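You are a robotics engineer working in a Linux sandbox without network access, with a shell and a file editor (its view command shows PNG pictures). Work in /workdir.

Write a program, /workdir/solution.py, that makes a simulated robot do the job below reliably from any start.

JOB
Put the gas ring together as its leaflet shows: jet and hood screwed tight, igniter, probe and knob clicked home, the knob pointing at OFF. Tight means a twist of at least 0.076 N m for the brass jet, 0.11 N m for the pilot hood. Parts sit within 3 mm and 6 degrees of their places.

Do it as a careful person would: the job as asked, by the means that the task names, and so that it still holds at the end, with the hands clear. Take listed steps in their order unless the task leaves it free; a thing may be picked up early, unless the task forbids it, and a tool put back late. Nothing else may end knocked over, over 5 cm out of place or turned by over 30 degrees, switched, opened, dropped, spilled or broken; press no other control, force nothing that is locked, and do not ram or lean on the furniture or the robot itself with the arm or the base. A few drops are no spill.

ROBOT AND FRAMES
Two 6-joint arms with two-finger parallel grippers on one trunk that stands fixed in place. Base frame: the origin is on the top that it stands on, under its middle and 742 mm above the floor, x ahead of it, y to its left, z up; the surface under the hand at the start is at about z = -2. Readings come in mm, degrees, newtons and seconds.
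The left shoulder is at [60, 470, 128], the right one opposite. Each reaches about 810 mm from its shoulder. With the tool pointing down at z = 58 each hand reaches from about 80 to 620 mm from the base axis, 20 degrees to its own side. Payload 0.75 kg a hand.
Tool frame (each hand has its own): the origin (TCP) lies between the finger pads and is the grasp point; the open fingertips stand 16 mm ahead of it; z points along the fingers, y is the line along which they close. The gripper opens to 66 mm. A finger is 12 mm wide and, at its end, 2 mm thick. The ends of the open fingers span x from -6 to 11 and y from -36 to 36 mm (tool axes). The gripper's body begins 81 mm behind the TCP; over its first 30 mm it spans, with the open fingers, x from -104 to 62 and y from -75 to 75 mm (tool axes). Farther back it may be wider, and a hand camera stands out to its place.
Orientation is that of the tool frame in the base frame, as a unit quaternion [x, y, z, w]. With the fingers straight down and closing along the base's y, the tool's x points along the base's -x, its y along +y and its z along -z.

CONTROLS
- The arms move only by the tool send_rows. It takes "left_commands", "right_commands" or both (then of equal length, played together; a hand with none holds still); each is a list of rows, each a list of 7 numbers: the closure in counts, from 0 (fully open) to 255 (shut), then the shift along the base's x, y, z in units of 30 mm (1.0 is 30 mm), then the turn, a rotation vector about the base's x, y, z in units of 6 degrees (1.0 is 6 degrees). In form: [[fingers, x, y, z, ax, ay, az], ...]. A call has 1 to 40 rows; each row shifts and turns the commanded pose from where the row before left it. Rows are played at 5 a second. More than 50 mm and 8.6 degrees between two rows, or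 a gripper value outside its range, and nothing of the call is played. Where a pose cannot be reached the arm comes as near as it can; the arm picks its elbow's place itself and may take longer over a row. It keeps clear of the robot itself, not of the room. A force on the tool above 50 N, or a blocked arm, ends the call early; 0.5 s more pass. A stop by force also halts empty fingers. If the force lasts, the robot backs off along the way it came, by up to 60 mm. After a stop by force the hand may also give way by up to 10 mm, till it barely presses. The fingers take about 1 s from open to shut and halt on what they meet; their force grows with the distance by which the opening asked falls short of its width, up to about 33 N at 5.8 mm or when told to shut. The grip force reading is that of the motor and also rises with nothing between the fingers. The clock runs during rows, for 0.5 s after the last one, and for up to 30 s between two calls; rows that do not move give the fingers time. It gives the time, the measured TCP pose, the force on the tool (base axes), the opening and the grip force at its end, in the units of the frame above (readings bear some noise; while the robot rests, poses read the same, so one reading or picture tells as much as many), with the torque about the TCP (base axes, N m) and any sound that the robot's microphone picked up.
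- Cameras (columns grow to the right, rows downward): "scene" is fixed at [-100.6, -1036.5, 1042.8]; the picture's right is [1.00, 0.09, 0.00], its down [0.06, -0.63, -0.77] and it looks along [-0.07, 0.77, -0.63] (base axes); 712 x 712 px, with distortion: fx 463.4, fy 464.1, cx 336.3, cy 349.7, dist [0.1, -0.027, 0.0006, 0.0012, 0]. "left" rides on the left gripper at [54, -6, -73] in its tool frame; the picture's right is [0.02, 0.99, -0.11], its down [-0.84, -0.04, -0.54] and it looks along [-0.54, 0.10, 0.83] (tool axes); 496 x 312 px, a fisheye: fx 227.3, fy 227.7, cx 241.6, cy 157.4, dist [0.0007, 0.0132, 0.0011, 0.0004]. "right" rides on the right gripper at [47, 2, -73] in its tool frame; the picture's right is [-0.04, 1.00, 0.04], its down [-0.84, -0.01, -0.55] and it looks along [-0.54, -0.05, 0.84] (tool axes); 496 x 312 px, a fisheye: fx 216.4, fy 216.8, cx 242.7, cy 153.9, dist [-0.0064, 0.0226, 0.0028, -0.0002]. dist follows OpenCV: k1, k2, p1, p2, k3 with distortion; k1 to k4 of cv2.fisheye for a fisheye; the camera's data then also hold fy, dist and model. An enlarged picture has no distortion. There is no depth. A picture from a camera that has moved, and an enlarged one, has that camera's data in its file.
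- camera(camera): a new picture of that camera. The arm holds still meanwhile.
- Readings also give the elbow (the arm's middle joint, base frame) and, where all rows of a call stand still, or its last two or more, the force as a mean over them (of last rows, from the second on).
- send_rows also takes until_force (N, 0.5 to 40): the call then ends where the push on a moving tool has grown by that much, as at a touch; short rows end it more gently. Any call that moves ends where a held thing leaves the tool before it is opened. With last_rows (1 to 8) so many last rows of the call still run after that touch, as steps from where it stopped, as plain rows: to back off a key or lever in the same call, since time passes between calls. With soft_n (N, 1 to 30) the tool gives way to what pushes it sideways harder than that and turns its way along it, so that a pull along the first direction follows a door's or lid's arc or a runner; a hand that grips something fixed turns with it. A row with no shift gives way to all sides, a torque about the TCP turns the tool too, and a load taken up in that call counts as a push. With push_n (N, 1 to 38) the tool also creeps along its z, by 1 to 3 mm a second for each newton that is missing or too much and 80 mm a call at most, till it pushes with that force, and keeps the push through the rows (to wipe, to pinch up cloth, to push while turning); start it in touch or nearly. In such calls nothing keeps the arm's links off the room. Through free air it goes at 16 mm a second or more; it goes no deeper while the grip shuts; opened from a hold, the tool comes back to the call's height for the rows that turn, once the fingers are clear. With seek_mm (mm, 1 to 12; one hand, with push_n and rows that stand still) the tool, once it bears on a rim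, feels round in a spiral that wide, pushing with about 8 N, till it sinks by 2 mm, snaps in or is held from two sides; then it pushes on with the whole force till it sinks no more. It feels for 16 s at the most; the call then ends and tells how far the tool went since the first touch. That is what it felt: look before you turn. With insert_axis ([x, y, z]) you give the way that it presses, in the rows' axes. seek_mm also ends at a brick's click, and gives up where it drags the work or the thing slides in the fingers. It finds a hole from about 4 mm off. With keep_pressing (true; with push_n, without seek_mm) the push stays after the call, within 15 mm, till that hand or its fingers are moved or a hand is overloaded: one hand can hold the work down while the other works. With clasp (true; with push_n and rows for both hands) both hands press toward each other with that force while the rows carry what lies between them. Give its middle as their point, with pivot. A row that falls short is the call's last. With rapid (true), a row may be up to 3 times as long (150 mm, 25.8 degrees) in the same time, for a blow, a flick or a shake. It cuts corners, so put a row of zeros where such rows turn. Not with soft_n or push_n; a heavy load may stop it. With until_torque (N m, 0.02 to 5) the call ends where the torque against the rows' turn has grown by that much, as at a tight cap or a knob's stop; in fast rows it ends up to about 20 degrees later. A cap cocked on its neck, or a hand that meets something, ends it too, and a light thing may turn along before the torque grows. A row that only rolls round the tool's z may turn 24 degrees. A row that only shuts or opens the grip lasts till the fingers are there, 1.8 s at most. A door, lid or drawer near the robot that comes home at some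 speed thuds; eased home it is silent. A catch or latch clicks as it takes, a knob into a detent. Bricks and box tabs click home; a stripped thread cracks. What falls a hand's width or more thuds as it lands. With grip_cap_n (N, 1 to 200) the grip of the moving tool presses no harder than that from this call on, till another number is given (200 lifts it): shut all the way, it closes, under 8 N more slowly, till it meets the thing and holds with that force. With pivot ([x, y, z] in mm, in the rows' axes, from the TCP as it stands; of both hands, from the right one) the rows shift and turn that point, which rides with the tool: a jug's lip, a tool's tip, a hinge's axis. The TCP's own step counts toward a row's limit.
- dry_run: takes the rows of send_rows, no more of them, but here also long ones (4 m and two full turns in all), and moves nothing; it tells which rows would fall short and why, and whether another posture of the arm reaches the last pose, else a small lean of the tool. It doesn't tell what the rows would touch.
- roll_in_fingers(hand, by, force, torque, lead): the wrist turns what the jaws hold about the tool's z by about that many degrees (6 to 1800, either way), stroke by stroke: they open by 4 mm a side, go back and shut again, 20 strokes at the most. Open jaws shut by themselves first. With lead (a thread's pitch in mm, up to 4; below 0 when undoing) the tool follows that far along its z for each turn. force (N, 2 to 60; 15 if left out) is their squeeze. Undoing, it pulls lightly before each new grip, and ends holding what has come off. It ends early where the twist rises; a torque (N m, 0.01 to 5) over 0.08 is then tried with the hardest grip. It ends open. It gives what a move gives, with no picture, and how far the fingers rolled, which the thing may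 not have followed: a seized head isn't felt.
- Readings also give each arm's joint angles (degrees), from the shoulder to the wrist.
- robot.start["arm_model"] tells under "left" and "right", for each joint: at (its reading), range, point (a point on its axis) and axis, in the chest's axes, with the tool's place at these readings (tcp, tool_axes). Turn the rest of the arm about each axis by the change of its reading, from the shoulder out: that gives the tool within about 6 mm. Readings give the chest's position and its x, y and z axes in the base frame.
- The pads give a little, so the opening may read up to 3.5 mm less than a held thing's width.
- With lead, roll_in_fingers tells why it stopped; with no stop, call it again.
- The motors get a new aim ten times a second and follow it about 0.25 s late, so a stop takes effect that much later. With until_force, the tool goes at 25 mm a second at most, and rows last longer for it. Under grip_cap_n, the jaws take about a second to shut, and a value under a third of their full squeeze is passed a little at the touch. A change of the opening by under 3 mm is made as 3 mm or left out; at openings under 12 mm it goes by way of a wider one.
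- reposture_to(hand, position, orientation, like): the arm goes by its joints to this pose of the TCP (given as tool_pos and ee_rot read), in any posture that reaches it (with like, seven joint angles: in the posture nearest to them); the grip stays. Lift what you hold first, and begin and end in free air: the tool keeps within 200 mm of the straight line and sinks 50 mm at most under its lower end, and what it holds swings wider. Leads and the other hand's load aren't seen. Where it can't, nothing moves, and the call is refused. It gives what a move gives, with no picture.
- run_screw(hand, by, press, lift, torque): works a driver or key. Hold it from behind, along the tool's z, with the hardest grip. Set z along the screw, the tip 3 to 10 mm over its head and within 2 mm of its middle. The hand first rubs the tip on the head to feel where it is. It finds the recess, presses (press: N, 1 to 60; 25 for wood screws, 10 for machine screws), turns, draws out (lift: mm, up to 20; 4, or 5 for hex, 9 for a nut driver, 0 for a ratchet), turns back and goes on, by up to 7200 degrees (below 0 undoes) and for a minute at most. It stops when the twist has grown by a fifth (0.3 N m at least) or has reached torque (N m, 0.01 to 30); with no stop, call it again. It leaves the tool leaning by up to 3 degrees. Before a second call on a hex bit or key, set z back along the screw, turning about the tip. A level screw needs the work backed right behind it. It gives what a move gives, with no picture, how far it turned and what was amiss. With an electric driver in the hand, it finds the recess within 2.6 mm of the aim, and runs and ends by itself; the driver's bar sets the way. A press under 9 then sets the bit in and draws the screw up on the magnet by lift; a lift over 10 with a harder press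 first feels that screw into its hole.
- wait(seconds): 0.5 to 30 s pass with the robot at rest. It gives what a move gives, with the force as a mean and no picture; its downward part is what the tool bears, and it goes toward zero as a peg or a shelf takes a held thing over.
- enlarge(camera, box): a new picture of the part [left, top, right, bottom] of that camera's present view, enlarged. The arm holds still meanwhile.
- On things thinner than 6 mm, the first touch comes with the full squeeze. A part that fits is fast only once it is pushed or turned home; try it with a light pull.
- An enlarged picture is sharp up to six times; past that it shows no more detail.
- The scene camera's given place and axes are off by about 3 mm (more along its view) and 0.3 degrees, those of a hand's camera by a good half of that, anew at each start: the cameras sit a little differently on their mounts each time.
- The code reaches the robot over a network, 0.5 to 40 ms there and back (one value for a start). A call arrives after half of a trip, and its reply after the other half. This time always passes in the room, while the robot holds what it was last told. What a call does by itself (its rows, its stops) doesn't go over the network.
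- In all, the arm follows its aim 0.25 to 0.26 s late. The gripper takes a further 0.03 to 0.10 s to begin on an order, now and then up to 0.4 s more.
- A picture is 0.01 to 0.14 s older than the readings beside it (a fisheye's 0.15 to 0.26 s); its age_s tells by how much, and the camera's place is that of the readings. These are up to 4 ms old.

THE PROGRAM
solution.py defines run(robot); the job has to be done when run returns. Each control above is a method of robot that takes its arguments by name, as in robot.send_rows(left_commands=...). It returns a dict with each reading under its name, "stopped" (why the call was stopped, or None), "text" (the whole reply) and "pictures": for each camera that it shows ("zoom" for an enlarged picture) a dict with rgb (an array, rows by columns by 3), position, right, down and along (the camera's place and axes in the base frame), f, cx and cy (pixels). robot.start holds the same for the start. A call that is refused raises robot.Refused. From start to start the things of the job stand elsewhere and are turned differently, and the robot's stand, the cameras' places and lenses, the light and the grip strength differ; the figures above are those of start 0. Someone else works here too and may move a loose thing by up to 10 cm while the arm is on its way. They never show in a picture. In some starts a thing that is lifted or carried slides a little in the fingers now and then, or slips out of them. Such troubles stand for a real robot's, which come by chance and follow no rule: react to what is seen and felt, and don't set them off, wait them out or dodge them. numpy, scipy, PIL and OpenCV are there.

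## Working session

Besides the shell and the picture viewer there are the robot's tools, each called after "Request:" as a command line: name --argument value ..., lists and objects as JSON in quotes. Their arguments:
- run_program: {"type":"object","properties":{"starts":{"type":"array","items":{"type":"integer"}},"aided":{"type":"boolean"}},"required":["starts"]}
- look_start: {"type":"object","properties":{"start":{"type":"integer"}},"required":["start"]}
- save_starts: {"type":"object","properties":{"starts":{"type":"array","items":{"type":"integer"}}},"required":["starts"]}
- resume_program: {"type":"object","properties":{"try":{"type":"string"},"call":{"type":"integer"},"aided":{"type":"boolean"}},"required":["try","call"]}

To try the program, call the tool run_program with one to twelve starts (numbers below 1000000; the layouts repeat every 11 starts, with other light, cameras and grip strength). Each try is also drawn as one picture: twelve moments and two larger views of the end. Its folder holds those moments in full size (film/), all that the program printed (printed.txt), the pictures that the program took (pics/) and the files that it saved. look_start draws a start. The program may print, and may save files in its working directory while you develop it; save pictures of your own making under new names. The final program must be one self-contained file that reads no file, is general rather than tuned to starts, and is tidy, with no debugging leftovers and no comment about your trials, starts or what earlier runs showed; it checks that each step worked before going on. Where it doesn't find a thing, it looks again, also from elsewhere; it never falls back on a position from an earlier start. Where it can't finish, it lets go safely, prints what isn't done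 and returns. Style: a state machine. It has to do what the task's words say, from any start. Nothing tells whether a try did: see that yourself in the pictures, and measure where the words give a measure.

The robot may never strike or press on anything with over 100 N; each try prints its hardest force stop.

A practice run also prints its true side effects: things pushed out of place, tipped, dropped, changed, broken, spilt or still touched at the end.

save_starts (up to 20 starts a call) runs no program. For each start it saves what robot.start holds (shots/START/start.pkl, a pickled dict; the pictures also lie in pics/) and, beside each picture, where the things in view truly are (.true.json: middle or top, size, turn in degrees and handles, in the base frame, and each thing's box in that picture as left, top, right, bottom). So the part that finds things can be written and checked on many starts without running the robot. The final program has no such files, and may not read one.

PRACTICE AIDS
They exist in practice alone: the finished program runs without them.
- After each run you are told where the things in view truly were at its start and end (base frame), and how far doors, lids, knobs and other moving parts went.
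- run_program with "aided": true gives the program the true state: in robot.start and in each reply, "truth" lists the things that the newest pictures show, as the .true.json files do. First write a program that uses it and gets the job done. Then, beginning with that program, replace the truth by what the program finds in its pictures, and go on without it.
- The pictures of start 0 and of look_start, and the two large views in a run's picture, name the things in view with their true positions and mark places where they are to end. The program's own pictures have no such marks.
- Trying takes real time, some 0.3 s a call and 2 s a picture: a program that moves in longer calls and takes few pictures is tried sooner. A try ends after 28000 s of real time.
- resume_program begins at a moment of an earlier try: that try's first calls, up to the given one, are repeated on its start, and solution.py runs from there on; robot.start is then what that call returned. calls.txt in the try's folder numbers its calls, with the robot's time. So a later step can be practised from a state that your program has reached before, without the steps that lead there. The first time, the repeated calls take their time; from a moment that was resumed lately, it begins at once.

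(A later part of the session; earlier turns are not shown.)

```bash
cd /workdir; cat src/h_job.py
```

```text
# ----------------------------------------------------------------- the job

# Where a hand stands for the survey (distance from its shoulder, heading toward the middle, outward tilt):
# on its inner and on its outer side, and from how far beside the body these are needed.
SURVEY = [([(190, -12, -4), (190, 32, -4), (190, 75, 0), (350, 72, 8), (510, 62, 12), (510, 42, 12),
            (350, 45, 8), (450, 22, 8), (340, 12, 8), (430, -10, 8)], 520),
          ([(350, -45, 8), (510, -38, 12), (510, -62, 12), (350, -72, 8), (190, -65, 0)], 370)]
PROBES = [(0, 0), (0, 0), (1.4, 0), (-1.4, 0), (0, 1.4), (0, -1.4)]  # where to aim in the tries at a seat
MARGIN = 1.5  # of the twist that is felt over the one that is asked for
MAX_MOVES = 16  # for one step
MAX_SURVEYS = 3  # for one step
MAX_LOOKS = 5  # at what may be a lost part, between two surveys
MAX_REPAIRS = 6
MAX_TROUBLES = 30


class Job:
    """The state machine.  Each state is a method that returns the next state.

    First survey > calibrate > take_stock > examine.  Then, for each step of the leaflet,
    plan > approach > take > lift > carry > seat > fasten > release > check, and at last inspect > finish.
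    Where one grasp does not do, carry leads to set_down, and release back to plan.
    A part that is not where it should be leads to search, any other Trouble to recover.
    """

    def __init__(self, robot):
        self.robot = robot
        self.arms = [Arm(robot, "left"), Arm(robot, "right")]
        self.arm = self.arms[0]  # the one at work
        self.parked = {arm for arm in self.arms if abs(arm.q[0]) < 5 * DEG}
        self.scene = Scene()
        self.glimpse = None  # the body's rough pose
        self.pictures = []  # of the table, since it last changed
        self.surveyed = False  # whether those show all of it
        self.step = self.part = self.move = None
        self.grasp = None  # the tool's pose on the part while that is held
        self.twists = []  # read while screwing
        self.snaps_before = 0  # when the held part was taken
        self.repairs = 0  # how often a mounted part has been taken back into the work
        self.counts = Counter()  # of what has been tried in this step

    def run(self):
        state, troubles = self.survey, 0
        state = self.first_state(state)  #DBG
        while state:
            try:
                self.trace(state)  #DBG
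                state = state()
            except (Trouble, self.robot.Refused) as trouble:
                print(f"{state.__name__}: {trouble}")
                troubles += 1
                state = self.recover if troubles < MAX_TROUBLES else self.finish

    def count(self, what):
        self.counts[what] += 1
        return self.counts[what]

    def blame_grasp(self, weight=1):
        self.part.penalties[self.move.side, self.move.style] += 2.5 * weight

    # ---- listening

    @property
    def snaps(self):
        return sum(arm.snaps for arm in self.arms)

    def clicked(self):
        """Whether the held part has been heard to snap in."""
        return self.part.kind.name in CLICKS and self.snaps > self.snaps_before

    def suspects(self):
        """The parts that were clicked home, if one of them has been heard to pop out since."""
        steps = sorted(i for i in self.scene.mounted if STEPS[i].name in CLICKS)
        return steps if self.snaps < len(steps) and self.repairs < MAX_REPAIRS else []

    # ---- moving

    def park(self, arm):
        if arm not in self.parked:
            home = shift(290, np.copysign(490, arm.shoulder[1]), 230) @ DOWN
            arm.follow(find_path(arm, home, self.scene.terrain(), np.zeros((0, 3))))
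            self.parked.add(arm)

    def travel(self, arm, goal, slack=20):
        for other in set(self.arms) - {arm}:
            self.park(other)
        self.parked.discard(arm)
        self.arm = arm
        if self.grasp is None:
            arm.follow(find_path(arm, goal, self.scene.terrain(), np.zeros((0, 3))))
        else:
            load = apply(inv(arm.tool) @ shift(z=-self.allowance) @ self.held_pose, self.part.kind.skin)
            arm.follow(find_path(arm, goal, self.scene.terrain(self.part), load))
        if norm((arm.tool - goal)[:3, 3]) > 8:
            arm.glide(goal, 25)
        if norm((arm.tool - goal)[:3, 3]) > slack:
            raise Trouble(f"the {arm.side} hand did not get to its place")

    def back_out(self):
        """Draw the open fingers back from a part."""
        arm = self.arm
        arm.creep(arm.tool @ shift(z=-STAND_OFF), -arm.tool[:3, 2], PAD, (10, 12))

    # ---- looking

    @property
    def held_pose(self):
        return self.arm.tool @ inv(self.grasp)

    @property
    def leeway(self):
        """How far the held part may slide down without leaving the fingers."""
        top = apply(self.held_pose, self.part.kind.shape.corners)[:, 2].max()
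        return np.clip(top + 6 - apply(self.arm.tool, [PAD])[0, 2], 6, 38)

    @property
    def allowance(self):
        """The extra height at which a long part is carried, in case it slides."""
        return 0.7 * self.leeway * (self.part.kind.name in RACKED)

    def look_from(self, arm, tools, ball=None):
        """Pictures from these tool poses: the panorama, and then the ball (point, radius) if one is given."""
        pictures = []
        arm.set_jaws(66)
        for T in tools:
            self.travel(arm, T, np.inf)
            pictures += arm.panorama() + ([arm.picture(*ball)] if ball else [])
        return pictures

    def look_round(self, point, radius):
        """Near pictures of a place from three sides."""
        terrain = self.scene.terrain()
        for distances, over in (((170, 220), 12), ((280, 340), 12)) if radius < 100 else (((260, 300), 22), ((300, 400), 16)):
            tools, arm = max(((viewpoints(arm, point, distances, terrain, over), arm) for arm in self.arms), key=lambda item: len(item[0]))
            if len(tools) > 8:
                break
        rays = (tools @ arm.mount)[:, :3, 3] - point
        rays /= norm(rays, axis=1, keepdims=True)
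        merits = -0.05 * norm(arm.joints(tools) - arm.q, axis=1)
        chosen, gaps = [], rays[:, 2] * 2
        for _ in range(min(3, len(tools))):
            chosen.append((gaps + merits).argmax())
            gaps = norm(rays[:, None] - rays[chosen], axis=2).prod(1) ** (1 / len(chosen))
        return self.look_from(arm, tools[chosen], (point, radius))

    def see_seat(self, i):
        """Measure the body, and then the piece that carries a seat, from where the hand is."""
        scene = self.scene
        screens = [(self.part.kind.shape, self.part.pose if self.grasp is None else self.held_pose)]
        picture = self.arm.picture(scene.seat_of(i)[:3, 3], 85)
        for reach, turns in ((8, [0]), (45, range(-16, 17, 2))):
            start = picture.search(scene.assembly, scene.body @ rz(turns), reach, screens)[0][1]
            prior = scene.body if len(turns) == 1 else shift(z=scene.table - start[2, 3]) @ start
            fit = picture.fit(scene.assembly, prior, spread(prior, (reach, reach, 0.3), (0.05, 0.05, reach / 20)), start, screens, 9)
            print("   body", round(fit.score, 2), err(scene.body, fit.pose))  #DBG
            if fit.score > 0.42:
                break
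        else:
            raise Trouble("the body is not where it was")
        scene.put(None, fit.pose)
        base = scene.base_of(i)
        shape, pose, others = scene.group(base)
        play = spread(pose, (1.2, 1.2, 0.1), (0.05, 0.05, 0.2 if base is None else 3))
        fit = max((picture.fit(shape, pose, play, start, screens + others, 9)
                   for start in pose @ rz([0] if base is None else [0, -3, 3, -6, 6])), key=SCORE)
        print("   base", round(fit.score, 2), err(pose, fit.pose))  #DBG
        if fit.score > 0.4:
            scene.put(base, fit.pose)

    def see_held(self):
        """Measure how the part sits in the fingers; it may have slid or swung."""
        arm, kind = self.arm, self.part.kind
        picture = arm.picture(apply(self.held_pose, [kind.shape.middle])[0], kind.shape.radius + 14)
        pads = picture.tool @ shift(*PAD)
        angles = np.arange(0, 36 if kind.name in RACKED else 24, 130 / kind.shape.radius)
        guesses = [swing @ shift(z=-slide) @ picture.tool @ inv(self.grasp)
                   for slide in np.arange(0, self.leeway, 4) for swing in pads @ ry(np.r_[angles, -angles[1:]]) @ inv(pads)]
        degrees = (4, 4, 2) if kind.name == "dish" else (0.6, 2.5, 2 if kind.name == "knob" or kind.round else 0.6)
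        sockets = self.scene.screens(self.part) if kind.name == "support" else ()
        fit = picture.match(kind, guesses, 8, (2, 0.7, 1), degrees, pads, sockets)
        print("   held", round(fit.score, 2), round(arm.width, 1), err(inv(fit.pose) @ pads, self.grasp @ shift(*PAD)))  #DBG
        if fit.score > 0.35:
            self.grasp = inv(fit.pose) @ picture.tool
        return fit.score > 0.35

    def holding(self):
        """Whether the part is in the fingers, by their opening and, for a thin one, by sight."""
        width = self.part.kind.widths[self.move.style]
        if width < 6:
            return self.arm.width < width + 3 and self.see_held()
        return -4.5 < self.arm.width - width < 2

    def socket_follows(self, before, after):
        """Whether two pictures show that what is round the held part's foot has gone along with the hand."""
        kind = self.part.kind
        stout = Shape(*[(hull[:, None] + box(*[(-2, 2)] * 3)).reshape(-1, 3) for hull in kind.shape.hulls])
        first, last = (picture.tool @ inv(self.grasp) for picture in (before, after))
        rim = apply(first, box(np.arange(-20, 20, 0.7), np.arange(-16, 16, 0.7), (kind.depth,)))
        scores = []
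        for moved, play in ((rim, 3), (apply(last @ inv(first), rim), 2)):
            seen = before.shows(rim, [(stout, first)]) & after.shows(moved, [(stout, last)])
            scores.append(before.likeness(rim[seen], after, moved[seen], play))
        print("   socket", np.array(scores), self.arm.force)  #DBG
        return scores[1] > scores[0] + 0.08

    def see_part(self, reach):
        """Measure the part where it lies; tells whether it was seen."""
        part, kind = self.part, self.part.kind
        picture = self.arm.picture(part.middle, kind.shape.radius + reach)
        flat = part.seat is None and part.bottom < self.scene.table + 4 and kind.name not in RACKED
        middle = shift(*part.middle)
        turns = [0, -5, 5, -10, 10] if len(kind.attitudes(part.pose)) > 1 else [0]
        play = reach if part.seat is None else 0.8
        fit = picture.match(kind, middle @ rz(turns) @ inv(middle) @ part.pose, reach, (play, play, 1.2 if flat else 2),
                            (0.4, 0.4, 6) if flat else (2.5, 2.5, 6), screens=self.scene.screens(part))
        colour = picture.share(kind.colour, apply(fit.pose, kind.core))
        print("   part", round(fit.score, 2), round(colour, 2), err(part.pose, fit.pose))  #DBG
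        if fit.score > (0.4 if colour > 0.2 else 0.52):
            part.pose, part.score = fit.pose, fit.score
        return part.pose is fit.pose

    # ---- states: finding things

    def survey(self):
        """Take pictures of the table till the body is found, and then of all that lies round it."""
        aside = (0, -9, 5)[(self.count("surveys") - 1) % 3]
        for arm, (stations, span) in itertools.product(self.arms, SURVEY):
            tools = [shift(*arm.shoulder[:2]) @ rz(-np.sign(arm.shoulder[1]) * (heading + aside))
                     @ shift(radius - 4 * abs(aside), 0, 265) @ ry(-tilt) @ DOWN for radius, heading, tilt in stations]
            tools = [T for T in tools if self.glimpse is None or abs((T - self.glimpse)[1, 3]) < span]
            self.pictures += self.look_from(arm, tools)
            if tools:
                arm.table_tint = table_tint([picture for picture in self.pictures if picture.arm is arm])
            if self.glimpse is None:
                found = find_body(body_shape(), self.pictures[::4])
                self.glimpse = shift(z=-found.pose[2, 3]) @ level(found.pose) if found.score > 0.6 else None
        if self.glimpse is None:
            raise Trouble("the gas ring's body is not in sight")
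        self.surveyed = True
        return self.calibrate if self.scene.body is None else self.take_stock

    def calibrate(self):
        """Look at the body from many postures to learn each arm's errors and the gas ring's size."""
        shape, pictures = body_shape(), []
        middle = apply(self.glimpse, [shape.middle])[0]
        arms = [arm for arm in self.arms if any(picture.arm is arm for picture in self.pictures)]
        for arm in arms:
            tools = viewpoints(arm, middle, (200, 260), self.scene.terrain())
            if len(tools) < 40:
                tools = viewpoints(arm, middle, (220, 280, 340, 400), self.scene.terrain())
            for T in varied(arm, tools, 8):
                self.travel(arm, T, np.inf)
                pictures.append(arm.picture(middle, 160))
        body = max(self.glimpse @ rz([0, 90, 180, 270]), key=lambda T: sum(locate(p, shape, T, 70).score for p in pictures[:3]))
        sightings = [(picture, locate(picture, shape, body, 70)) for picture in pictures]
        body, scale, error = calibrate(arms, sightings, body)
        print("   calibrated", np.array([scale, error]), np.array([fit.score for _, fit in sightings]))  #DBG
        for _ in range(2):
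            sightings = [(picture, resight(picture, shape, body, scale)) for picture in pictures]
            body, scale, error = calibrate(arms, sightings, body)
        print("   calibrated", np.array([scale, error]), np.array([fit.score for _, fit in sightings]), log(body))  #DBG
        if error > 1.5:
            raise Trouble("the pictures of the body do not agree")
        self.pictures += pictures
        for picture in self.pictures:
            picture.update()
        self.arms, self.scene.body = arms, body
        self.scene.set_scale(scale)
        return self.take_stock

    def take_stock(self):
        """Find the parts in the pictures and, after a survey, chart the rest of the table."""
        self.scene.review(self.pictures)
        self.scene.take_stock(self.pictures)
        if self.surveyed:
            self.scene.draw_chart(self.pictures)
        return self.examine

    def examine(self):
        """Take a close look at each part that is in doubt."""
        scene = self.scene
        part = next((part for part in scene.loose if not part.examined and (part.tumbled or part.score < SURE)), None)
        if part is None:
            return self.survey if scene.incomplete and self.counts["surveys"] < 2 else self.plan
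        if part.tumbled and self.count(("looks", self.counts["surveys"])) > MAX_LOOKS:
            scene.loose.remove(part)
            return self.examine
        pictures = self.look_round(part.middle, part.kind.shape.radius + 28)
< truncated lines 289-358 >
...asp is None or not self.holding():
            bumped = left > 12 and arm.force[2] > TOUCH
            print("take: the hand has met something" if bumped else f"take: the fingers missed the {kind.name}")
            self.grasp = None
            self.blame_grasp(1 + bumped)
            arm.jaws(kind.opening)
            self.back_out()
            if bumped and self.counts["surveys"] < MAX_SURVEYS:
                return self.survey
            return self.plan if left >= 3 or self.count("misses") % 2 else self.search
        self.snaps_before = self.snaps
        self.see_held()
        if part.fast or part.seat == move.seat and move.final and kind.proud and self.count("pushes") % (3 if kind.name in CLICKS else 9):
            return self.fasten
        return self.lift

    def lift(self):
        """Draw the part up.  A standing support goes slowly, as it may jam in its socket and bring the rack along."""
        arm, part, start = self.arm, self.part, self.arm.tool
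        depth, foot = part.kind.depth, inv(self.grasp)[:3, 3]
        if part.kind.name == "support" and part.pose[2, 2] > 0.95:
            clear = self.held_pose[2, 3] + depth + 6
            before = arm.picture(apply(self.held_pose, [depth * UP])[0], 35)
            arm.creep(shift(z=depth + 10) @ start, UP, foot, (2, 2.5))
            if self.socket_follows(before, arm.picture(apply(self.held_pose, [depth * UP])[0], 35)):
                print("lift: the support has jammed in its socket")
                arm.creep(start, -UP, foot, (2, 3.5), 0.3)
                self.blame_grasp()
                return self.release
            self.see_held()
            arm.creep(shift(z=clear - self.held_pose[2, 3]) @ arm.tool, UP, foot, (2, 2.5))
        else:
            arm.creep(shift(z=depth + 6) @ start, UP, PAD, (5, 8))
        part.seat, part.penalties[:] = None, 0
        return self.carry

    def carry(self):
        """Bring the part over the place where it is to go."""
        arm, kind, move = self.arm, self.part.kind, self.move
        targets = move.target @ kind.turns
        costs = hold_costs(arm, targets @ move.intent, kind.opening, kind.hover, self.scene.terrain(self.part))
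        rolls = arm.joints(targets @ self.grasp)[:, 5]
        costs = np.minimum(costs, 50) + arm.strain(targets @ self.grasp)
        costs += rolls if move.final and kind.name in TWISTS else 0.1 * abs(rolls - arm.q[5])
        self.move = move._replace(target=targets[costs.argmin()])
        extra = self.allowance
        while extra > 0 and np.isinf(arm.strain(shift(z=kind.hover + extra) @ self.move.target @ self.grasp)):
            extra = max(extra - 5, 0)
        self.travel(arm, shift(z=kind.hover + extra) @ self.move.target @ self.grasp)
        if not self.holding():
            raise Trouble(f"the {kind.name} has left the fingers")
        if extra:
            self.see_held()
            arm.glide(shift(z=kind.hover) @ self.move.target @ self.grasp)
        return self.set_down if move.seat is None else self.seat

    def set_down(self):
        """Stand the part on the table for a new grasp."""
        arm = self.arm
        self.see_held()
        goal, foot = self.move.target @ self.grasp, inv(self.grasp)[:3, 3]
        arm.glide(shift(z=18) @ goal)
        arm.creep(shift(z=3) @ goal, -UP, foot, (2, 6))
        arm.creep(shift(z=-3) @ goal, -UP, foot, (1.5, 1.5), 0.2, 3.5)
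        print("   set", err(self.move.target, self.held_pose), arm.force)  #DBG
        return self.release

    def seat(self):
        """Look, let the part down into its seat, and look again; try anew where it has not gone in."""
        arm, kind, scene, i = self.arm, self.part.kind, self.scene, self.move.seat
        for probe in PROBES:
            if kind.name == "support":  # its foot shows best against the bare deck
                arm.glide(scene.seat_of(i) @ shift(0, 22, kind.hover) @ self.grasp)
                self.see_held()
                arm.glide(scene.seat_of(i) @ shift(z=kind.hover) @ self.grasp)
            else:
                self.see_held()
            self.see_seat(i)
            goal = kind.nearest(scene.seat_of(i), self.move.target) @ shift(*probe) @ self.grasp
            foot = inv(self.grasp)[:3, 3]
            if np.isinf(arm.strain(goal)) and np.isinf(arm.strain(shift(z=kind.hover) @ goal)):
                break
            far = norm((goal - arm.tool)[:2, 3]) > 14
            arm.glide(shift(z=kind.hover - 3 * (not far)) @ goal)
            if far:
                continue
            arm.creep(shift(z=kind.depth + 1.5) @ goal, -UP, foot, (2, 6))
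            arm.centre(goal, foot)
            print("   entry", err(goal @ inv(self.grasp), self.held_pose), arm.force)  #DBG
            beyond = 3 if kind.proud else 0.3
            if not self.suspects():
                slack = beyond + min(kind.entered, kind.proud + 2.5) - 0.7
                arm.lower(shift(z=-beyond) @ goal, foot, slack, kind.catch, kind.wiggle, 1.5 * (kind.name in CLICKS))
            print("   down", err(goal @ inv(self.grasp), self.held_pose), arm.force, self.snaps)  #DBG
            if not self.holding():
                break
            self.see_held()
            misfit = scene.misfit(i, self.held_pose)
            print("   SEAT", kind.name, np.array(scene.misfit(i, self.held_pose)))  #DBG
            self.part.fast = self.clicked()
            if misfit.high < kind.entered and misfit.aside < 10 and misfit.tilt_deg < 15 or self.part.fast:
                self.part.seat = i
                return self.fasten if self.move.final and square(kind, self.grasp) else self.release
            arm.creep(shift(z=kind.hover) @ goal, UP, foot, (4, 8))
            if self.suspects():
                break
        raise Trouble(f"the {kind.name} did not go into its seat")

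    def fasten(self):
        """Screw or push the part home."""
        part, name = self.part, self.part.kind.name
        if name in TWISTS:
            part.fast = self.screw(TWISTS[name])
        if name in CLICKS:
            part.fast = self.click() or part.fast
        if name in ("hood", "knob") and part.fast:
            self.turn_true()
        return self.release

    def screw(self, twist):
        """One stroke of the wrist, with a grip that slips before the thread can strip; tells whether the part is tight."""
        arm, stiff = self.arm, 0
        grip = 19 if self.count("strokes") < 7 else 33
        while arm.q[5] < UPPER_LIMITS[5] - 16 * DEG:
            free = np.median([0.04] * 5 + self.twists)
            arm.roll(4 if stiff else 16, grip)
            self.twists.append(arm.twist)
            stiff = stiff + 1 if arm.twist - free > 0.055 else 0
            if stiff: print("   stiff", round(arm.q[5] / DEG), np.array([free, arm.twist]), grip, np.array(self.scene.misfit(self.step, self.held_pose)), arm.force)  #DBG
            if arm.twist - free > MARGIN * twist:
                for _ in range(2):
                    arm.roll(0.4, grip)
                    self.twists.append(arm.twist)
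                print("   tight?", np.array(self.twists[-3:]))  #DBG
                if np.mean(self.twists[-3:]) - free > MARGIN * twist:
                    return True
            grip += 3 * (stiff > 1)
        print("   stroke", np.round(np.array(self.twists[-19:]) * 100).astype(int), np.array(self.scene.misfit(self.step, self.held_pose)), arm.force)  #DBG
        return False

    def click(self):
        """Push and wiggle the part until it is heard to snap in."""
        arm, most = self.arm, 23 if self.part.fast else 38
        for _ in range(16):
            if self.clicked() or arm.force[2] > most or self.scene.misfit(self.step, self.held_pose).high < -3:
                break
            arm.press(3)
            if not self.clicked():
                arm.wiggle(self.part.kind.wiggle, inv(self.grasp)[:3, 3])
            print("   press", np.array(self.scene.misfit(self.step, self.held_pose)), arm.force, self.snaps)  #DBG
        return self.clicked()

    def skew(self):
        """By how many degrees the held knob is turned from OFF, or the cross under the held hood from the body."""
        scene = self.scene
        self.see_seat(self.step)
        if self.part.kind.name == "knob":
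            self.see_held()
            return scene.misfit(self.step, self.held_pose).turn_deg
        return log(inv(scene.body) @ scene.seat_of(self.step))[5] / DEG

    def turn_true(self):
        """Point the knob at OFF, or bring back the cross, which tightening the hood has turned in its play."""
        arm = self.arm
        arm.unload()
        for _ in range(5):
            error = self.skew()
            print("   skew", round(error, 1), arm.twist)  #DBG
            if abs(error) < 1.2 or abs(arm.q[5] + error * DEG) > UPPER_LIMITS[5] + 4 * DEG:
                break
            arm.roll(error)

    def release(self):
        """Take the push off, open the fingers and draw them back."""
        arm, part = self.arm, self.part
        arm.set_jaws(0 if self.holding() else arm.width)
        arm.unload()
        part.pose, self.grasp = self.held_pose, None
        if part.seat is not None and not part.kind.proud:
            part.pose = part.kind.nearest(self.scene.seat_of(part.seat), part.pose)
        arm.jaws(min(part.kind.opening, part.kind.widths[self.move.style] + 14))
        self.back_out()
        if part.kind.name == "support" and part.bottom < self.scene.table + 4:  # it may have fallen over
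            return self.search
        return self.check if part.seat == self.step and (part.fast or not part.kind.proud) else self.plan

    def check(self):
        """See that the part sits in its place; only then is the step done."""
        scene, part = self.scene, self.part
        self.see_seat(self.step)
        part.pose = part.kind.nearest(scene.seat_of(self.step), part.pose)
        if not self.see_part(8) and not part.fast:
            return self.search
        misfit = scene.misfit(self.step, part.pose)
        print("   CHECK", part.kind.name, np.array(misfit), np.array([log(T)[5] / DEG for i, T in scene.mounted.items() if i in (3, 5)]))  #DBG
        down = part.fast or misfit.aside < 3 and misfit.high < part.kind.entered and misfit.tilt_deg < 7
        if down and abs(misfit.turn_deg) < (3.5 if part.fast else 6):
            scene.loose.remove(part)
            scene.put(self.step, scene.seat_of(self.step) @ rz(misfit.turn_deg))
            self.counts.clear()
            self.twists.clear()
            if part.kind.name == "support" and (part.score < 0.6 or misfit.high > 3) or not scene.todo:
                return self.inspect
        return self.plan

    def inspect(self):
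        """See from three sides that the heads and supports, which only rest in their seats, are all there and down."""
        scene = self.scene
        pictures = self.look_round(scene.body[:3, 3] + 75 * UP, 125)
        for i in [i for i in scene.mounted if STEPS[i].name in ("head", "support")]:
            score, pose = scene.sight_seat(i, pictures)
            if (score < 0.36 or scene.misfit(i, pose).high > 4) and self.repairs < MAX_REPAIRS:
                print(f"inspect: a {STEPS[i].name} is not in its seat")
                self.repairs += 1
                self.step, self.part = i, scene.unmount(i)
                break
        return self.plan

    # ---- states: trouble and the end

    def repair(self):
        """Take one of the parts that may have popped out back into the work, to be pushed home again."""
        scene, steps = self.scene, self.suspects()
        self.step = steps[self.repairs % len(steps)]
        self.repairs += 1
        self.part = scene.unmount(self.step)
        self.part.fast = True
        return self.plan

    def recover(self):
        """Get clear, find the body again, and go on from what the hand holds."""
        arm, scene = self.arm, self.scene
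        if scene.body is None:
            self.glimpse, self.pictures = None, []
            return self.survey if self.counts["surveys"] < MAX_SURVEYS else self.finish
        if self.grasp is not None and self.clicked():
            self.part.seat, self.part.fast = self.move.seat, True
        if self.grasp is not None and self.part.seat is not None:
            return self.release
        lost = self.grasp is not None and not self.holding()
        if lost:
            self.part.pose, self.part.seat, self.grasp = shift(*arm.tool[:2, 3], scene.table), None, None
        arm.glide(arm.tool_at(raised(arm, arm.tool, max(arm.tool[2, 3], scene.table + 170), REACH)))
        if lost:
            return self.search
        self.find_body_again()
        if self.grasp is None:
            if self.part in scene.loose:
                self.blame_grasp()
            return self.plan
        style, intent = self.part.kind.nearest_grasp(self.grasp)
        self.move = self.move._replace(style=style, intent=intent)
        router = Router(scene, self.arms, self.part)
        again = self.count("recoveries") % (4 if self.part.kind.name == "support" else 2) and not self.suspects()
        move = router.next_move(self.step, self.move) if again else None
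        move = move or router.next_move(self.step, self.move, set_down=True)
        self.move = move or self.move
        return self.carry if move else self.finish

    def find_body_again(self):
        arm, scene = self.arm, self.scene
        for T in varied(arm, viewpoints(arm, scene.centre, (300, 360), Terrain(Terrain.uncharted() + 40, FIXTURES.hulls), 24), 4):
            self.travel(arm, T, np.inf)
            picture = arm.picture(scene.centre, 230)
            if self.grasp is not None:
                picture.blank(self.part.kind.shape, self.held_pose)
            fit = max(locate(picture, scene.assembly, scene.body, 110), find_body(scene.assembly, [picture]), key=SCORE)
            prior = shift(z=scene.table - fit.pose[2, 3]) @ level(fit.pose)
            fit = picture.fit(scene.assembly, prior, spread(prior, (10, 10, 0.3), (0.05, 0.05, 3)), fit.pose)
            print("   body again", round(fit.score, 2), err(scene.body, fit.pose))  #DBG
            if fit.score > 0.5:
                scene.put(None, fit.pose)
                return

    def finish(self):
        """Put down what is still held, take the hands away and say what is left to do."""
        with suppress(Trouble, self.robot.Refused):
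            if self.grasp is not None:
                self.arm.creep(shift(z=self.scene.table - self.held_pose[2, 3]) @ self.arm.tool, -UP, PAD, (3, 8))
        with suppress(Trouble, self.robot.Refused):
            if self.grasp is not None:
                self.release()
        for arm in self.arms:
            with suppress(Trouble, self.robot.Refused):
                self.park(arm)
        left = ", ".join(STEPS[i].name for i in self.scene.todo)
        print(f"Not done: {left}." if left else "The gas ring is assembled.")


def run(robot):
    Job(robot).run()
```

```bash
cd /workdir; sed -n 280,362p src/h_job.py; cat src/f_scene.py
```

```text
        """Take a close look at each part that is in doubt."""
        scene = self.scene
        part = next((part for part in scene.loose if not part.examined and (part.tumbled or part.score < SURE)), None)
        if part is None:
            return self.survey if scene.incomplete and self.counts["surveys"] < 2 else self.plan
        if part.tumbled and self.count(("looks", self.counts["surveys"])) > MAX_LOOKS:
            scene.loose.remove(part)
            return self.examine
        pictures = self.look_round(part.middle, part.kind.shape.radius + 28)
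        self.pictures += pictures
        if part.tumbled:
            scene.settle(part, pictures[4::5])
        else:
            scene.review(self.pictures)
        part.examined = True
        return self.examine if part in scene.loose else self.take_stock

    def search(self):
        """Look for a part round the place where it was last."""
        scene, part = self.scene, self.part
        self.blame_grasp()
        scene.loose.remove(part)
        scene.strays[part.kind.name] = part
        scene.ruled_out.clear()
        del self.counts["looks", self.counts["surveys"]]
        self.part, self.surveyed = None, False
        self.pictures = self.look_round(part.middle, 75)
        return self.take_stock

    # ---- states: one step of the leaflet

    def plan(self):
        """Choose the next part, its seat, the arm and the grasp."""
        scene = self.scene
        self.pictures = []
        if self.suspects():
            return self.repair
        if not scene.todo:
            return self.finish
        name = STEPS[scene.todo[0]].name
        options = []
        for part in [self.part] if self.part in scene.parts(name) else scene.parts(name):
            router = Router(scene, self.arms, part)
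            step = self.step if self.step in scene.todo else router.hardest_seat()
            move = router.next_move(step) or router.next_move(step, set_down=True)
            options += [(move, part, step)] * (move is not None)
        if not options and self.counts["surveys"] < MAX_SURVEYS:
            return self.survey
        if not options or self.count("moves") > MAX_MOVES:
            print(f"plan: no way is left to get the {name} to its seat")
            return self.finish
        self.move, self.part, self.step = min(options, key=lambda option: option[0].cost)
        print("PLAN", name, self.step, "cost", round(self.move.cost, 1), "LR"[self.move.side], "to", self.move.seat, self.move.final, "lean", round(angle_deg((self.part.pose @ self.move.intent)[:3, 2], -UP)), self.part.pose[:3, 3], self.move.target[:3, 3])  #DBG
        return self.approach

    def approach(self):
        """Bring the open hand before the part and look at it from there."""
        arm, part = self.arms[self.move.side], self.part
        planned = part.pose
        arm.set_jaws(part.kind.opening)
        self.travel(arm, part.pose @ self.move.intent @ shift(z=-STAND_OFF))
        if not self.see_part(20):
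            return self.recover if part.seat is not None and self.count("absences") % 2 else self.search
        change = log(inv(planned) @ part.pose)
        if norm(change[:3]) > 10 or norm(change[3:]) > 10 * DEG:
            return self.plan
        arm.glide(part.pose @ self.move.intent @ shift(z=8 - STAND_OFF))
        return self.take if self.see_part(8) else self.search

    def take(self):
        """Go in and grip the part, which may already sit where it is to be fastened."""
        arm, part, move = self.arm, self.part, self.move
        kind, goal = part.kind, part.pose @ move.intent
        left = arm.creep(goal, goal[:3, 2], PAD, (2, 12))
        print("   at part", round(left, 1), err(goal, arm.tool), arm.force)  #DBG
        if left < 3:
            arm.jaws(0)
            self.grasp = move.intent @ exp(log(inv(goal) @ arm.tool) * (1, 0, 1, 0, 1, 0))
        if self.grasp is None or not self.holding():
            bumped = left > 12 and arm.force[2] > TOUCH
            print("take: the hand has met something" if bumped else f"take: the fingers missed the {kind.name}")
            self.grasp = None
            self.blame_grasp(1 + bumped)
# --------------------------------------------------------------- the scene

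# A step of the leaflet: the part, the part that carries it, and its seat on that one.
Step = namedtuple("Step", "name base seat")
STEPS = [
    Step("jet", "body", shift(z=DECK + 14.78)),
    Step("igniter", "body", shift(-BUSH, -BUSH, DECK + 7.6)),
    Step("probe", "body", shift(BUSH, -BUSH, DECK + 7.6)),
    Step("collar", "body", shift(z=DECK + 5.7)),
    Step("dish", "body", shift(z=DECK)),
    Step("cross", "collar", shift(z=31.4)),
    *[Step("head", "cross", shift(*peg)) for peg in circle(PEG, 16.74, 4)],
    Step("hood", "cross", shift(z=32.6)),
    *[Step("support", "body", socket) for socket in SOCKETS],
    Step("knob", "body", shift(*SPINDLE, DECK + 3.64) @ rz(90)),
]
Misfit = namedtuple("Misfit", "aside high tilt_deg turn_deg")
LARGEST_FIRST = ("dish", "cross", "collar", "support", "knob", "probe", "igniter", "head", "hood", "jet")
RACKED = {"support": BOARD, "igniter": 8.8, "probe": 8.8}  # how high their feet stand in the rack
FOUND = 0.45  # the least score of a part that counts as seen
SURE = 0.57  # a part with a lower score gets a closer look


def post(centre, radius, height):
    return np.vstack([circle(radius, 0, 16, centre), circle(radius, height, 16, centre)])


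# The robot's own camera mast, shoulders and foot plates.
FIXTURES = Shape(post((0, 0), 24, 900), post((0, 0), 46, 40),
                 *[post((60, y), 72, 170) for y in (-470, 470)],
                 *[box((-200, 165), (y - 108, y + 108), (0, 24)) for y in (-470, 470)])


def grounds_at(height):
    """The colours round a part that lies that high: table, rack or body, dish."""
    return [colour for colour, lowest in ((TABLE, -np.inf), (CREAM, 4), (grey(-3, 0), DECK + 4)) if height > lowest]


class Part:
    """A loose part: where it lies, how well it was seen, and which grasps of each arm have failed on it."""

    def __init__(self, kind, pose, score=1.0, tumbled=False, seat=None):
        self.kind, self.pose, self.score = kind, pose, score
        self.tumbled = tumbled  # how it lies is yet to be seen from near
        self.examined = False
        self.seat = seat  # the step in whose seat it has been left
        self.fast = False  # screwed tight or clicked home
        self.penalties = np.zeros((2, len(kind.grasps)))

    @property
    def middle(self):
        return apply(self.pose, [self.kind.shape.middle])[0]

    @property
    def bottom(self):
        return apply(self.pose, self.kind.shape.corners)[:, 2].min()


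class Scene:
    """The body, the parts that are mounted on it, the loose parts and a chart of all else."""

    def __init__(self):
        self.body = None
        self.mounted = {}  # index of a step: pose of its part on the part that carries it
        self.loose = []
        self.strays = {}  # by name, the last part that got lost and may have tumbled
        self.ruled_out = []  # places where a close look showed no such part
        self.holders = []  # the solids in which the rack holds its parts
        self.chart = Terrain.uncharted()
        self.set_scale(1.0)

    def set_scale(self, scale):
        self.scale, self.kinds, self.body_shape = scale, make_kinds(scale), body_shape().scaled(scale)
        self.rebuild()

    def rebuild(self):
        self.assembly = self.body_shape.scaled(1)
        for shape, pose in map(self.piece, self.mounted):
            self.assembly.join(shape, inv(self.body) @ pose)

    @property
    def table(self):
        return self.body[2, 3]

    @property
    def centre(self):
        return apply(self.body, [self.body_shape.middle])[0]

    @property
    def todo(self):
        return [i for i in range(len(STEPS)) if i not in self.mounted]

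    def base_of(self, i):
        """The step whose part carries that of step i; None stands for the body."""
        return next((k for k in self.mounted if STEPS[k].name == STEPS[i].base), None)

    def piece(self, i):
        """The shape and pose of a mounted part or of the body."""
        if i is None:
            return self.body_shape, self.body
        return self.kinds[STEPS[i].name].shape, self.piece(self.base_of(i))[1] @ self.mounted[i]

    def group(self, i):
        """A mounted part with what it carries, or the body alone: its shape and pose, and the other pieces."""
        carried = [k for k in self.mounted if i is not None and self.base_of(k) == i]
        shape, pose = self.piece(i)
        shape = shape.scaled(1)
        for other, T in map(self.piece, carried):
            shape.join(other, inv(pose) @ T)
        return shape, pose, [self.piece(k) for k in self.mounted if k != i and k not in carried]

    def put(self, i, pose):
        """Note where a mounted part or the body is; what it carries goes along."""
        if i is None:
            for part in self.loose:
                if part.seat is not None:
                    part.pose = level(pose) @ inv(self.body) @ part.pose
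            self.body = level(pose)
        else:
            self.mounted[i] = inv(self.piece(self.base_of(i))[1]) @ level(pose)
            self.rebuild()

    def unmount(self, i):
        """Count a mounted part as loose again, and give it."""
        part = Part(self.kinds[STEPS[i].name], self.piece(i)[1], seat=i)
        self.loose.append(part)
        del self.mounted[i]
        self.rebuild()
        return part

    def seat_of(self, i):
        seat = STEPS[i].seat.copy()
        seat[:3, 3] *= self.scale
        return self.piece(self.base_of(i))[1] @ seat

    def misfit(self, i, pose):
        """How a pose differs from the seat of step i."""
        kind = self.kinds[STEPS[i].name]
        error = log(inv(kind.nearest(self.seat_of(i), pose)) @ pose)
        return Misfit(norm(error[:2]), error[2], norm(error[3:5]) / DEG, 0.0 if kind.round else error[5] / DEG)

    def sight_seat(self, i, pictures):
        """How well some pictures, each set right by the body, show a part in the seat of step i: (score, pose)."""
        kind, seat = self.kinds[STEPS[i].name], self.seat_of(i)
        pieces = [self.piece(k) for k in [None, *self.mounted] if k != i]
        corners, fits = apply(seat, kind.shape.corners), []
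        for picture in best_pictures([picture for picture in pictures if picture.detail(corners) > 1.5], corners, 3):
            start = picture.search(self.assembly, [self.body], 8)[0][1]
            body = picture.fit(self.assembly, self.body, spread(self.body, (8, 8, 0.3), (0.05, 0.05, 0.4)), start, (), 9)
            if body.score > 0.42:
                error = body.pose @ inv(self.body)
                screens = [(shape, error @ pose) for shape, pose in pieces]
                fit = picture.match(kind, [error @ seat], 4, (0.8, 0.8, 2), (2, 2, 2), screens=screens)
                fits.append(fit._replace(pose=inv(error) @ fit.pose))
        if fits: print("   sight", i, np.array([fit.score for fit in fits]), [fit.samples for fit in fits], err(seat, consensus(seat, fits)[1]))  #DBG
        return consensus(seat, fits)

    def parts(self, name):
        return [part for part in self.loose if part.kind.name == name]

    def lacking(self, name):
        return sum(STEPS[i].name == name for i in self.todo) - len(self.parts(name))

    @property
    def incomplete(self):
        return any(self.lacking(name) > 0 for name in self.kinds)

    def screens(self, without=None):
        parts = [(part.kind.shape, part.pose) for part in self.loose if part is not without]
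        return [(self.assembly, self.body), (Shape(*self.holders), WORLD), *parts]

    def hulls(self, without=None):
        return [apply(pose, hull) for shape, pose in self.screens(without) for hull in shape.hulls]

    def terrain(self, without=None):
        if self.body is None:
            return Terrain(self.chart, FIXTURES.hulls)
        ground = self.table if without is None else without.bottom
        floor = min(self.table, ground)
        return Terrain(self.chart + floor, [hull + floor * UP for hull in FIXTURES.hulls] + self.hulls(without), ground)

    def vacant(self, part):
        """Whether nothing else is known to be at a part's place."""
        core = apply(part.pose, part.kind.core)
        if self.strays and self.chart[tuple(Terrain.cells(part.middle))] > core[:, 2].max() - self.table + 28:
            return False
        return (all(norm(part.middle - place) > 15 for place in self.ruled_out)
                and all(shape.holds(apply(inv(T), core), 1).mean() < 0.25 for shape, T in self.screens() + [(FIXTURES, WORLD)]))

    def sightings(self, name, pictures, patches, height, tumbled):
        """What may be lacking parts of one name at one height, upright or tumbled."""
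        kind, wanted = self.kinds[name], self.lacking(name)
        return [Part(kind, pose, score, tumbled) for rest in kind.rests[:None if tumbled else 1] if wanted > 0
                for score, pose in detect(kind, pictures, patches + height * self.scale * UP, kind.attitudes(rest),
                                          grounds_at(height), 0.65 if tumbled else 0.3, self.screens(), 10 + 6 * wanted)]

    def fallen_support(self, pictures, point, reach):
        """What may be a support that has fallen near a point; that seldom lies flat, but stands on edge or leans."""
        kind, terrain = self.kinds["support"], Terrain(self.chart, FIXTURES.hulls)
        places = np.mgrid[-60:700:6, -620:620:6, 4:130:6].reshape(3, -1).T + (0, self.centre[1], self.table)
        free = terrain.maps[3].reshape(Terrain.SIZE)[tuple(Terrain.cells(places).T)] < 2 * BOARD
        for place in self.ruled_out:
            free &= norm((places - place)[:, :2], axis=1) > 45
        gaps = norm((places - point)[:, :2], axis=1)
        known = [hull for hull in self.hulls() if np.ptp(hull[:, 0]) < 180]  # all but the body's bright box
        score, pose = hunt(kind, pictures, places[gaps < np.where(free, reach, gaps.min() + 20)], known + FIXTURES.hulls)
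        return Part(kind, pose, score, True)

    def admit(self, parts, least):
        for part in sorted(parts, key=SCORE, reverse=True):
            if part.score > least and self.lacking(part.kind.name) > 0 and (part.seat is not None or self.vacant(part)):
                print("   found", part.kind.name, round(part.score, 2), part.middle, part.pose[2, :3], part.tumbled)  #DBG
                self.loose.append(part)
                stray = self.strays.get(part.kind.name)
                if stray and norm(stray.middle - part.middle) < 10:
                    part.penalties = stray.penalties

    def take_stock(self, pictures):
        """Look for the parts that are not accounted for: in their seats, as they usually stand, and then in any way."""
        patches = box(range(-36, 700, 48), self.centre[1] + np.arange(-624, 625, 48), (self.table,))
        bare = [all(p.share(TABLE, patch + 1.6 * PATCH) > 0.985 for p in best_pictures(pictures, patch + PATCH[::35], 2))
                for patch in patches]
        patches = patches[~np.array(bare)]
        for i in self.todo:
            if STEPS[i].name in self.strays and self.lacking(STEPS[i].name) > 0:
                score, pose = self.sight_seat(i, pictures)
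                self.admit([Part(self.kinds[STEPS[i].name], pose, score, seat=i)], SURE)
        for name in LARGEST_FIRST:
            if name not in self.strays:
                self.admit(self.sightings(name, pictures, patches, RACKED.get(name, 0), False), FOUND)
        on_body = patches[self.body_shape.holds(apply(inv(self.body), patches), 24)]
        levels = (patches, 0), (patches, BOARD), (on_body, DECK), (on_body, DECK + 7)
        for name in LARGEST_FIRST:
            if name == "support" and self.lacking(name) > 0:
                wide = [picture for picture in pictures if picture.f < 1.5 * min(other.f for other in pictures)]
                area = (self.strays[name].middle, 170 + 90 * len(self.ruled_out)) if name in self.strays else (self.centre, np.inf)
                self.admit([self.fallen_support(wide, *area)], 0.5)
            else:
                self.admit([part for level in levels for part in self.sightings(name, pictures, *level, True)], 0.33)

    def review(self, pictures):
        """Forget the loose parts that the pictures show not to be at their places."""
        for part in [part for part in self.loose if part.seat is None and not part.tumbled]:
            views = best_pictures(pictures, apply(part.pose, part.kind.shape.corners), 3)
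            scores, _ = confirm(part.kind, part.pose, views, grounds_at(part.bottom - self.table),
                                0.65 if part.examined else 0.3, self.screens(part))
            print("   review", part.kind.name, round(part.score, 2), np.array(scores)) if scores else 0  #DBG
            if len(scores) > 1:
                part.score = np.mean(sorted(scores)[-2:])
            if part.score < FOUND - 0.1 * part.examined:
                self.loose.remove(part)

    def settle(self, part, pictures):
        """Find from near pictures how a tumbled part lies, or that it is not there."""
        kind, place = part.kind, part.middle
        self.loose.remove(part)
        if pictures and kind.name == "support":
            pose = self.fallen_support(pictures, place, 80).pose
            fits = [picture.match(kind, [pose], 4, [1.5] * 3, [1.5] * 3, shift(*place), self.screens()) for picture in pictures]
            part.score, part.pose = consensus(pose, fits)
        elif pictures:
            part.score, part.pose = settle(kind, part.pose, pictures, self.screens())
        part.tumbled = False
        if any(picture.share(kind.colour, apply(part.pose, kind.core)) > 0.2 for picture in pictures):
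            self.admit([part], FOUND)
        if part not in self.loose:
            self.ruled_out.append(place)
        print("   settled", part.kind.name, round(part.score, 2), part.middle, part.pose[2, :3], round(part.bottom - self.table, 1))  #DBG

    def draw_chart(self, pictures):
        """Place the rack by the parts that stand in it, and chart all that has no model."""
        racked = [part for part in self.loose if part.kind.name in RACKED and part.pose[2, 2] > 0.95]
        if len(racked) >= len(self.holders):
            self.holders = [apply(level(part.pose), box((-11, 11), (-9, 9), (0, part.kind.depth))) for part in racked]
        self.chart = Terrain.carve(pictures, self.table, self.hulls(), self.holders)
```

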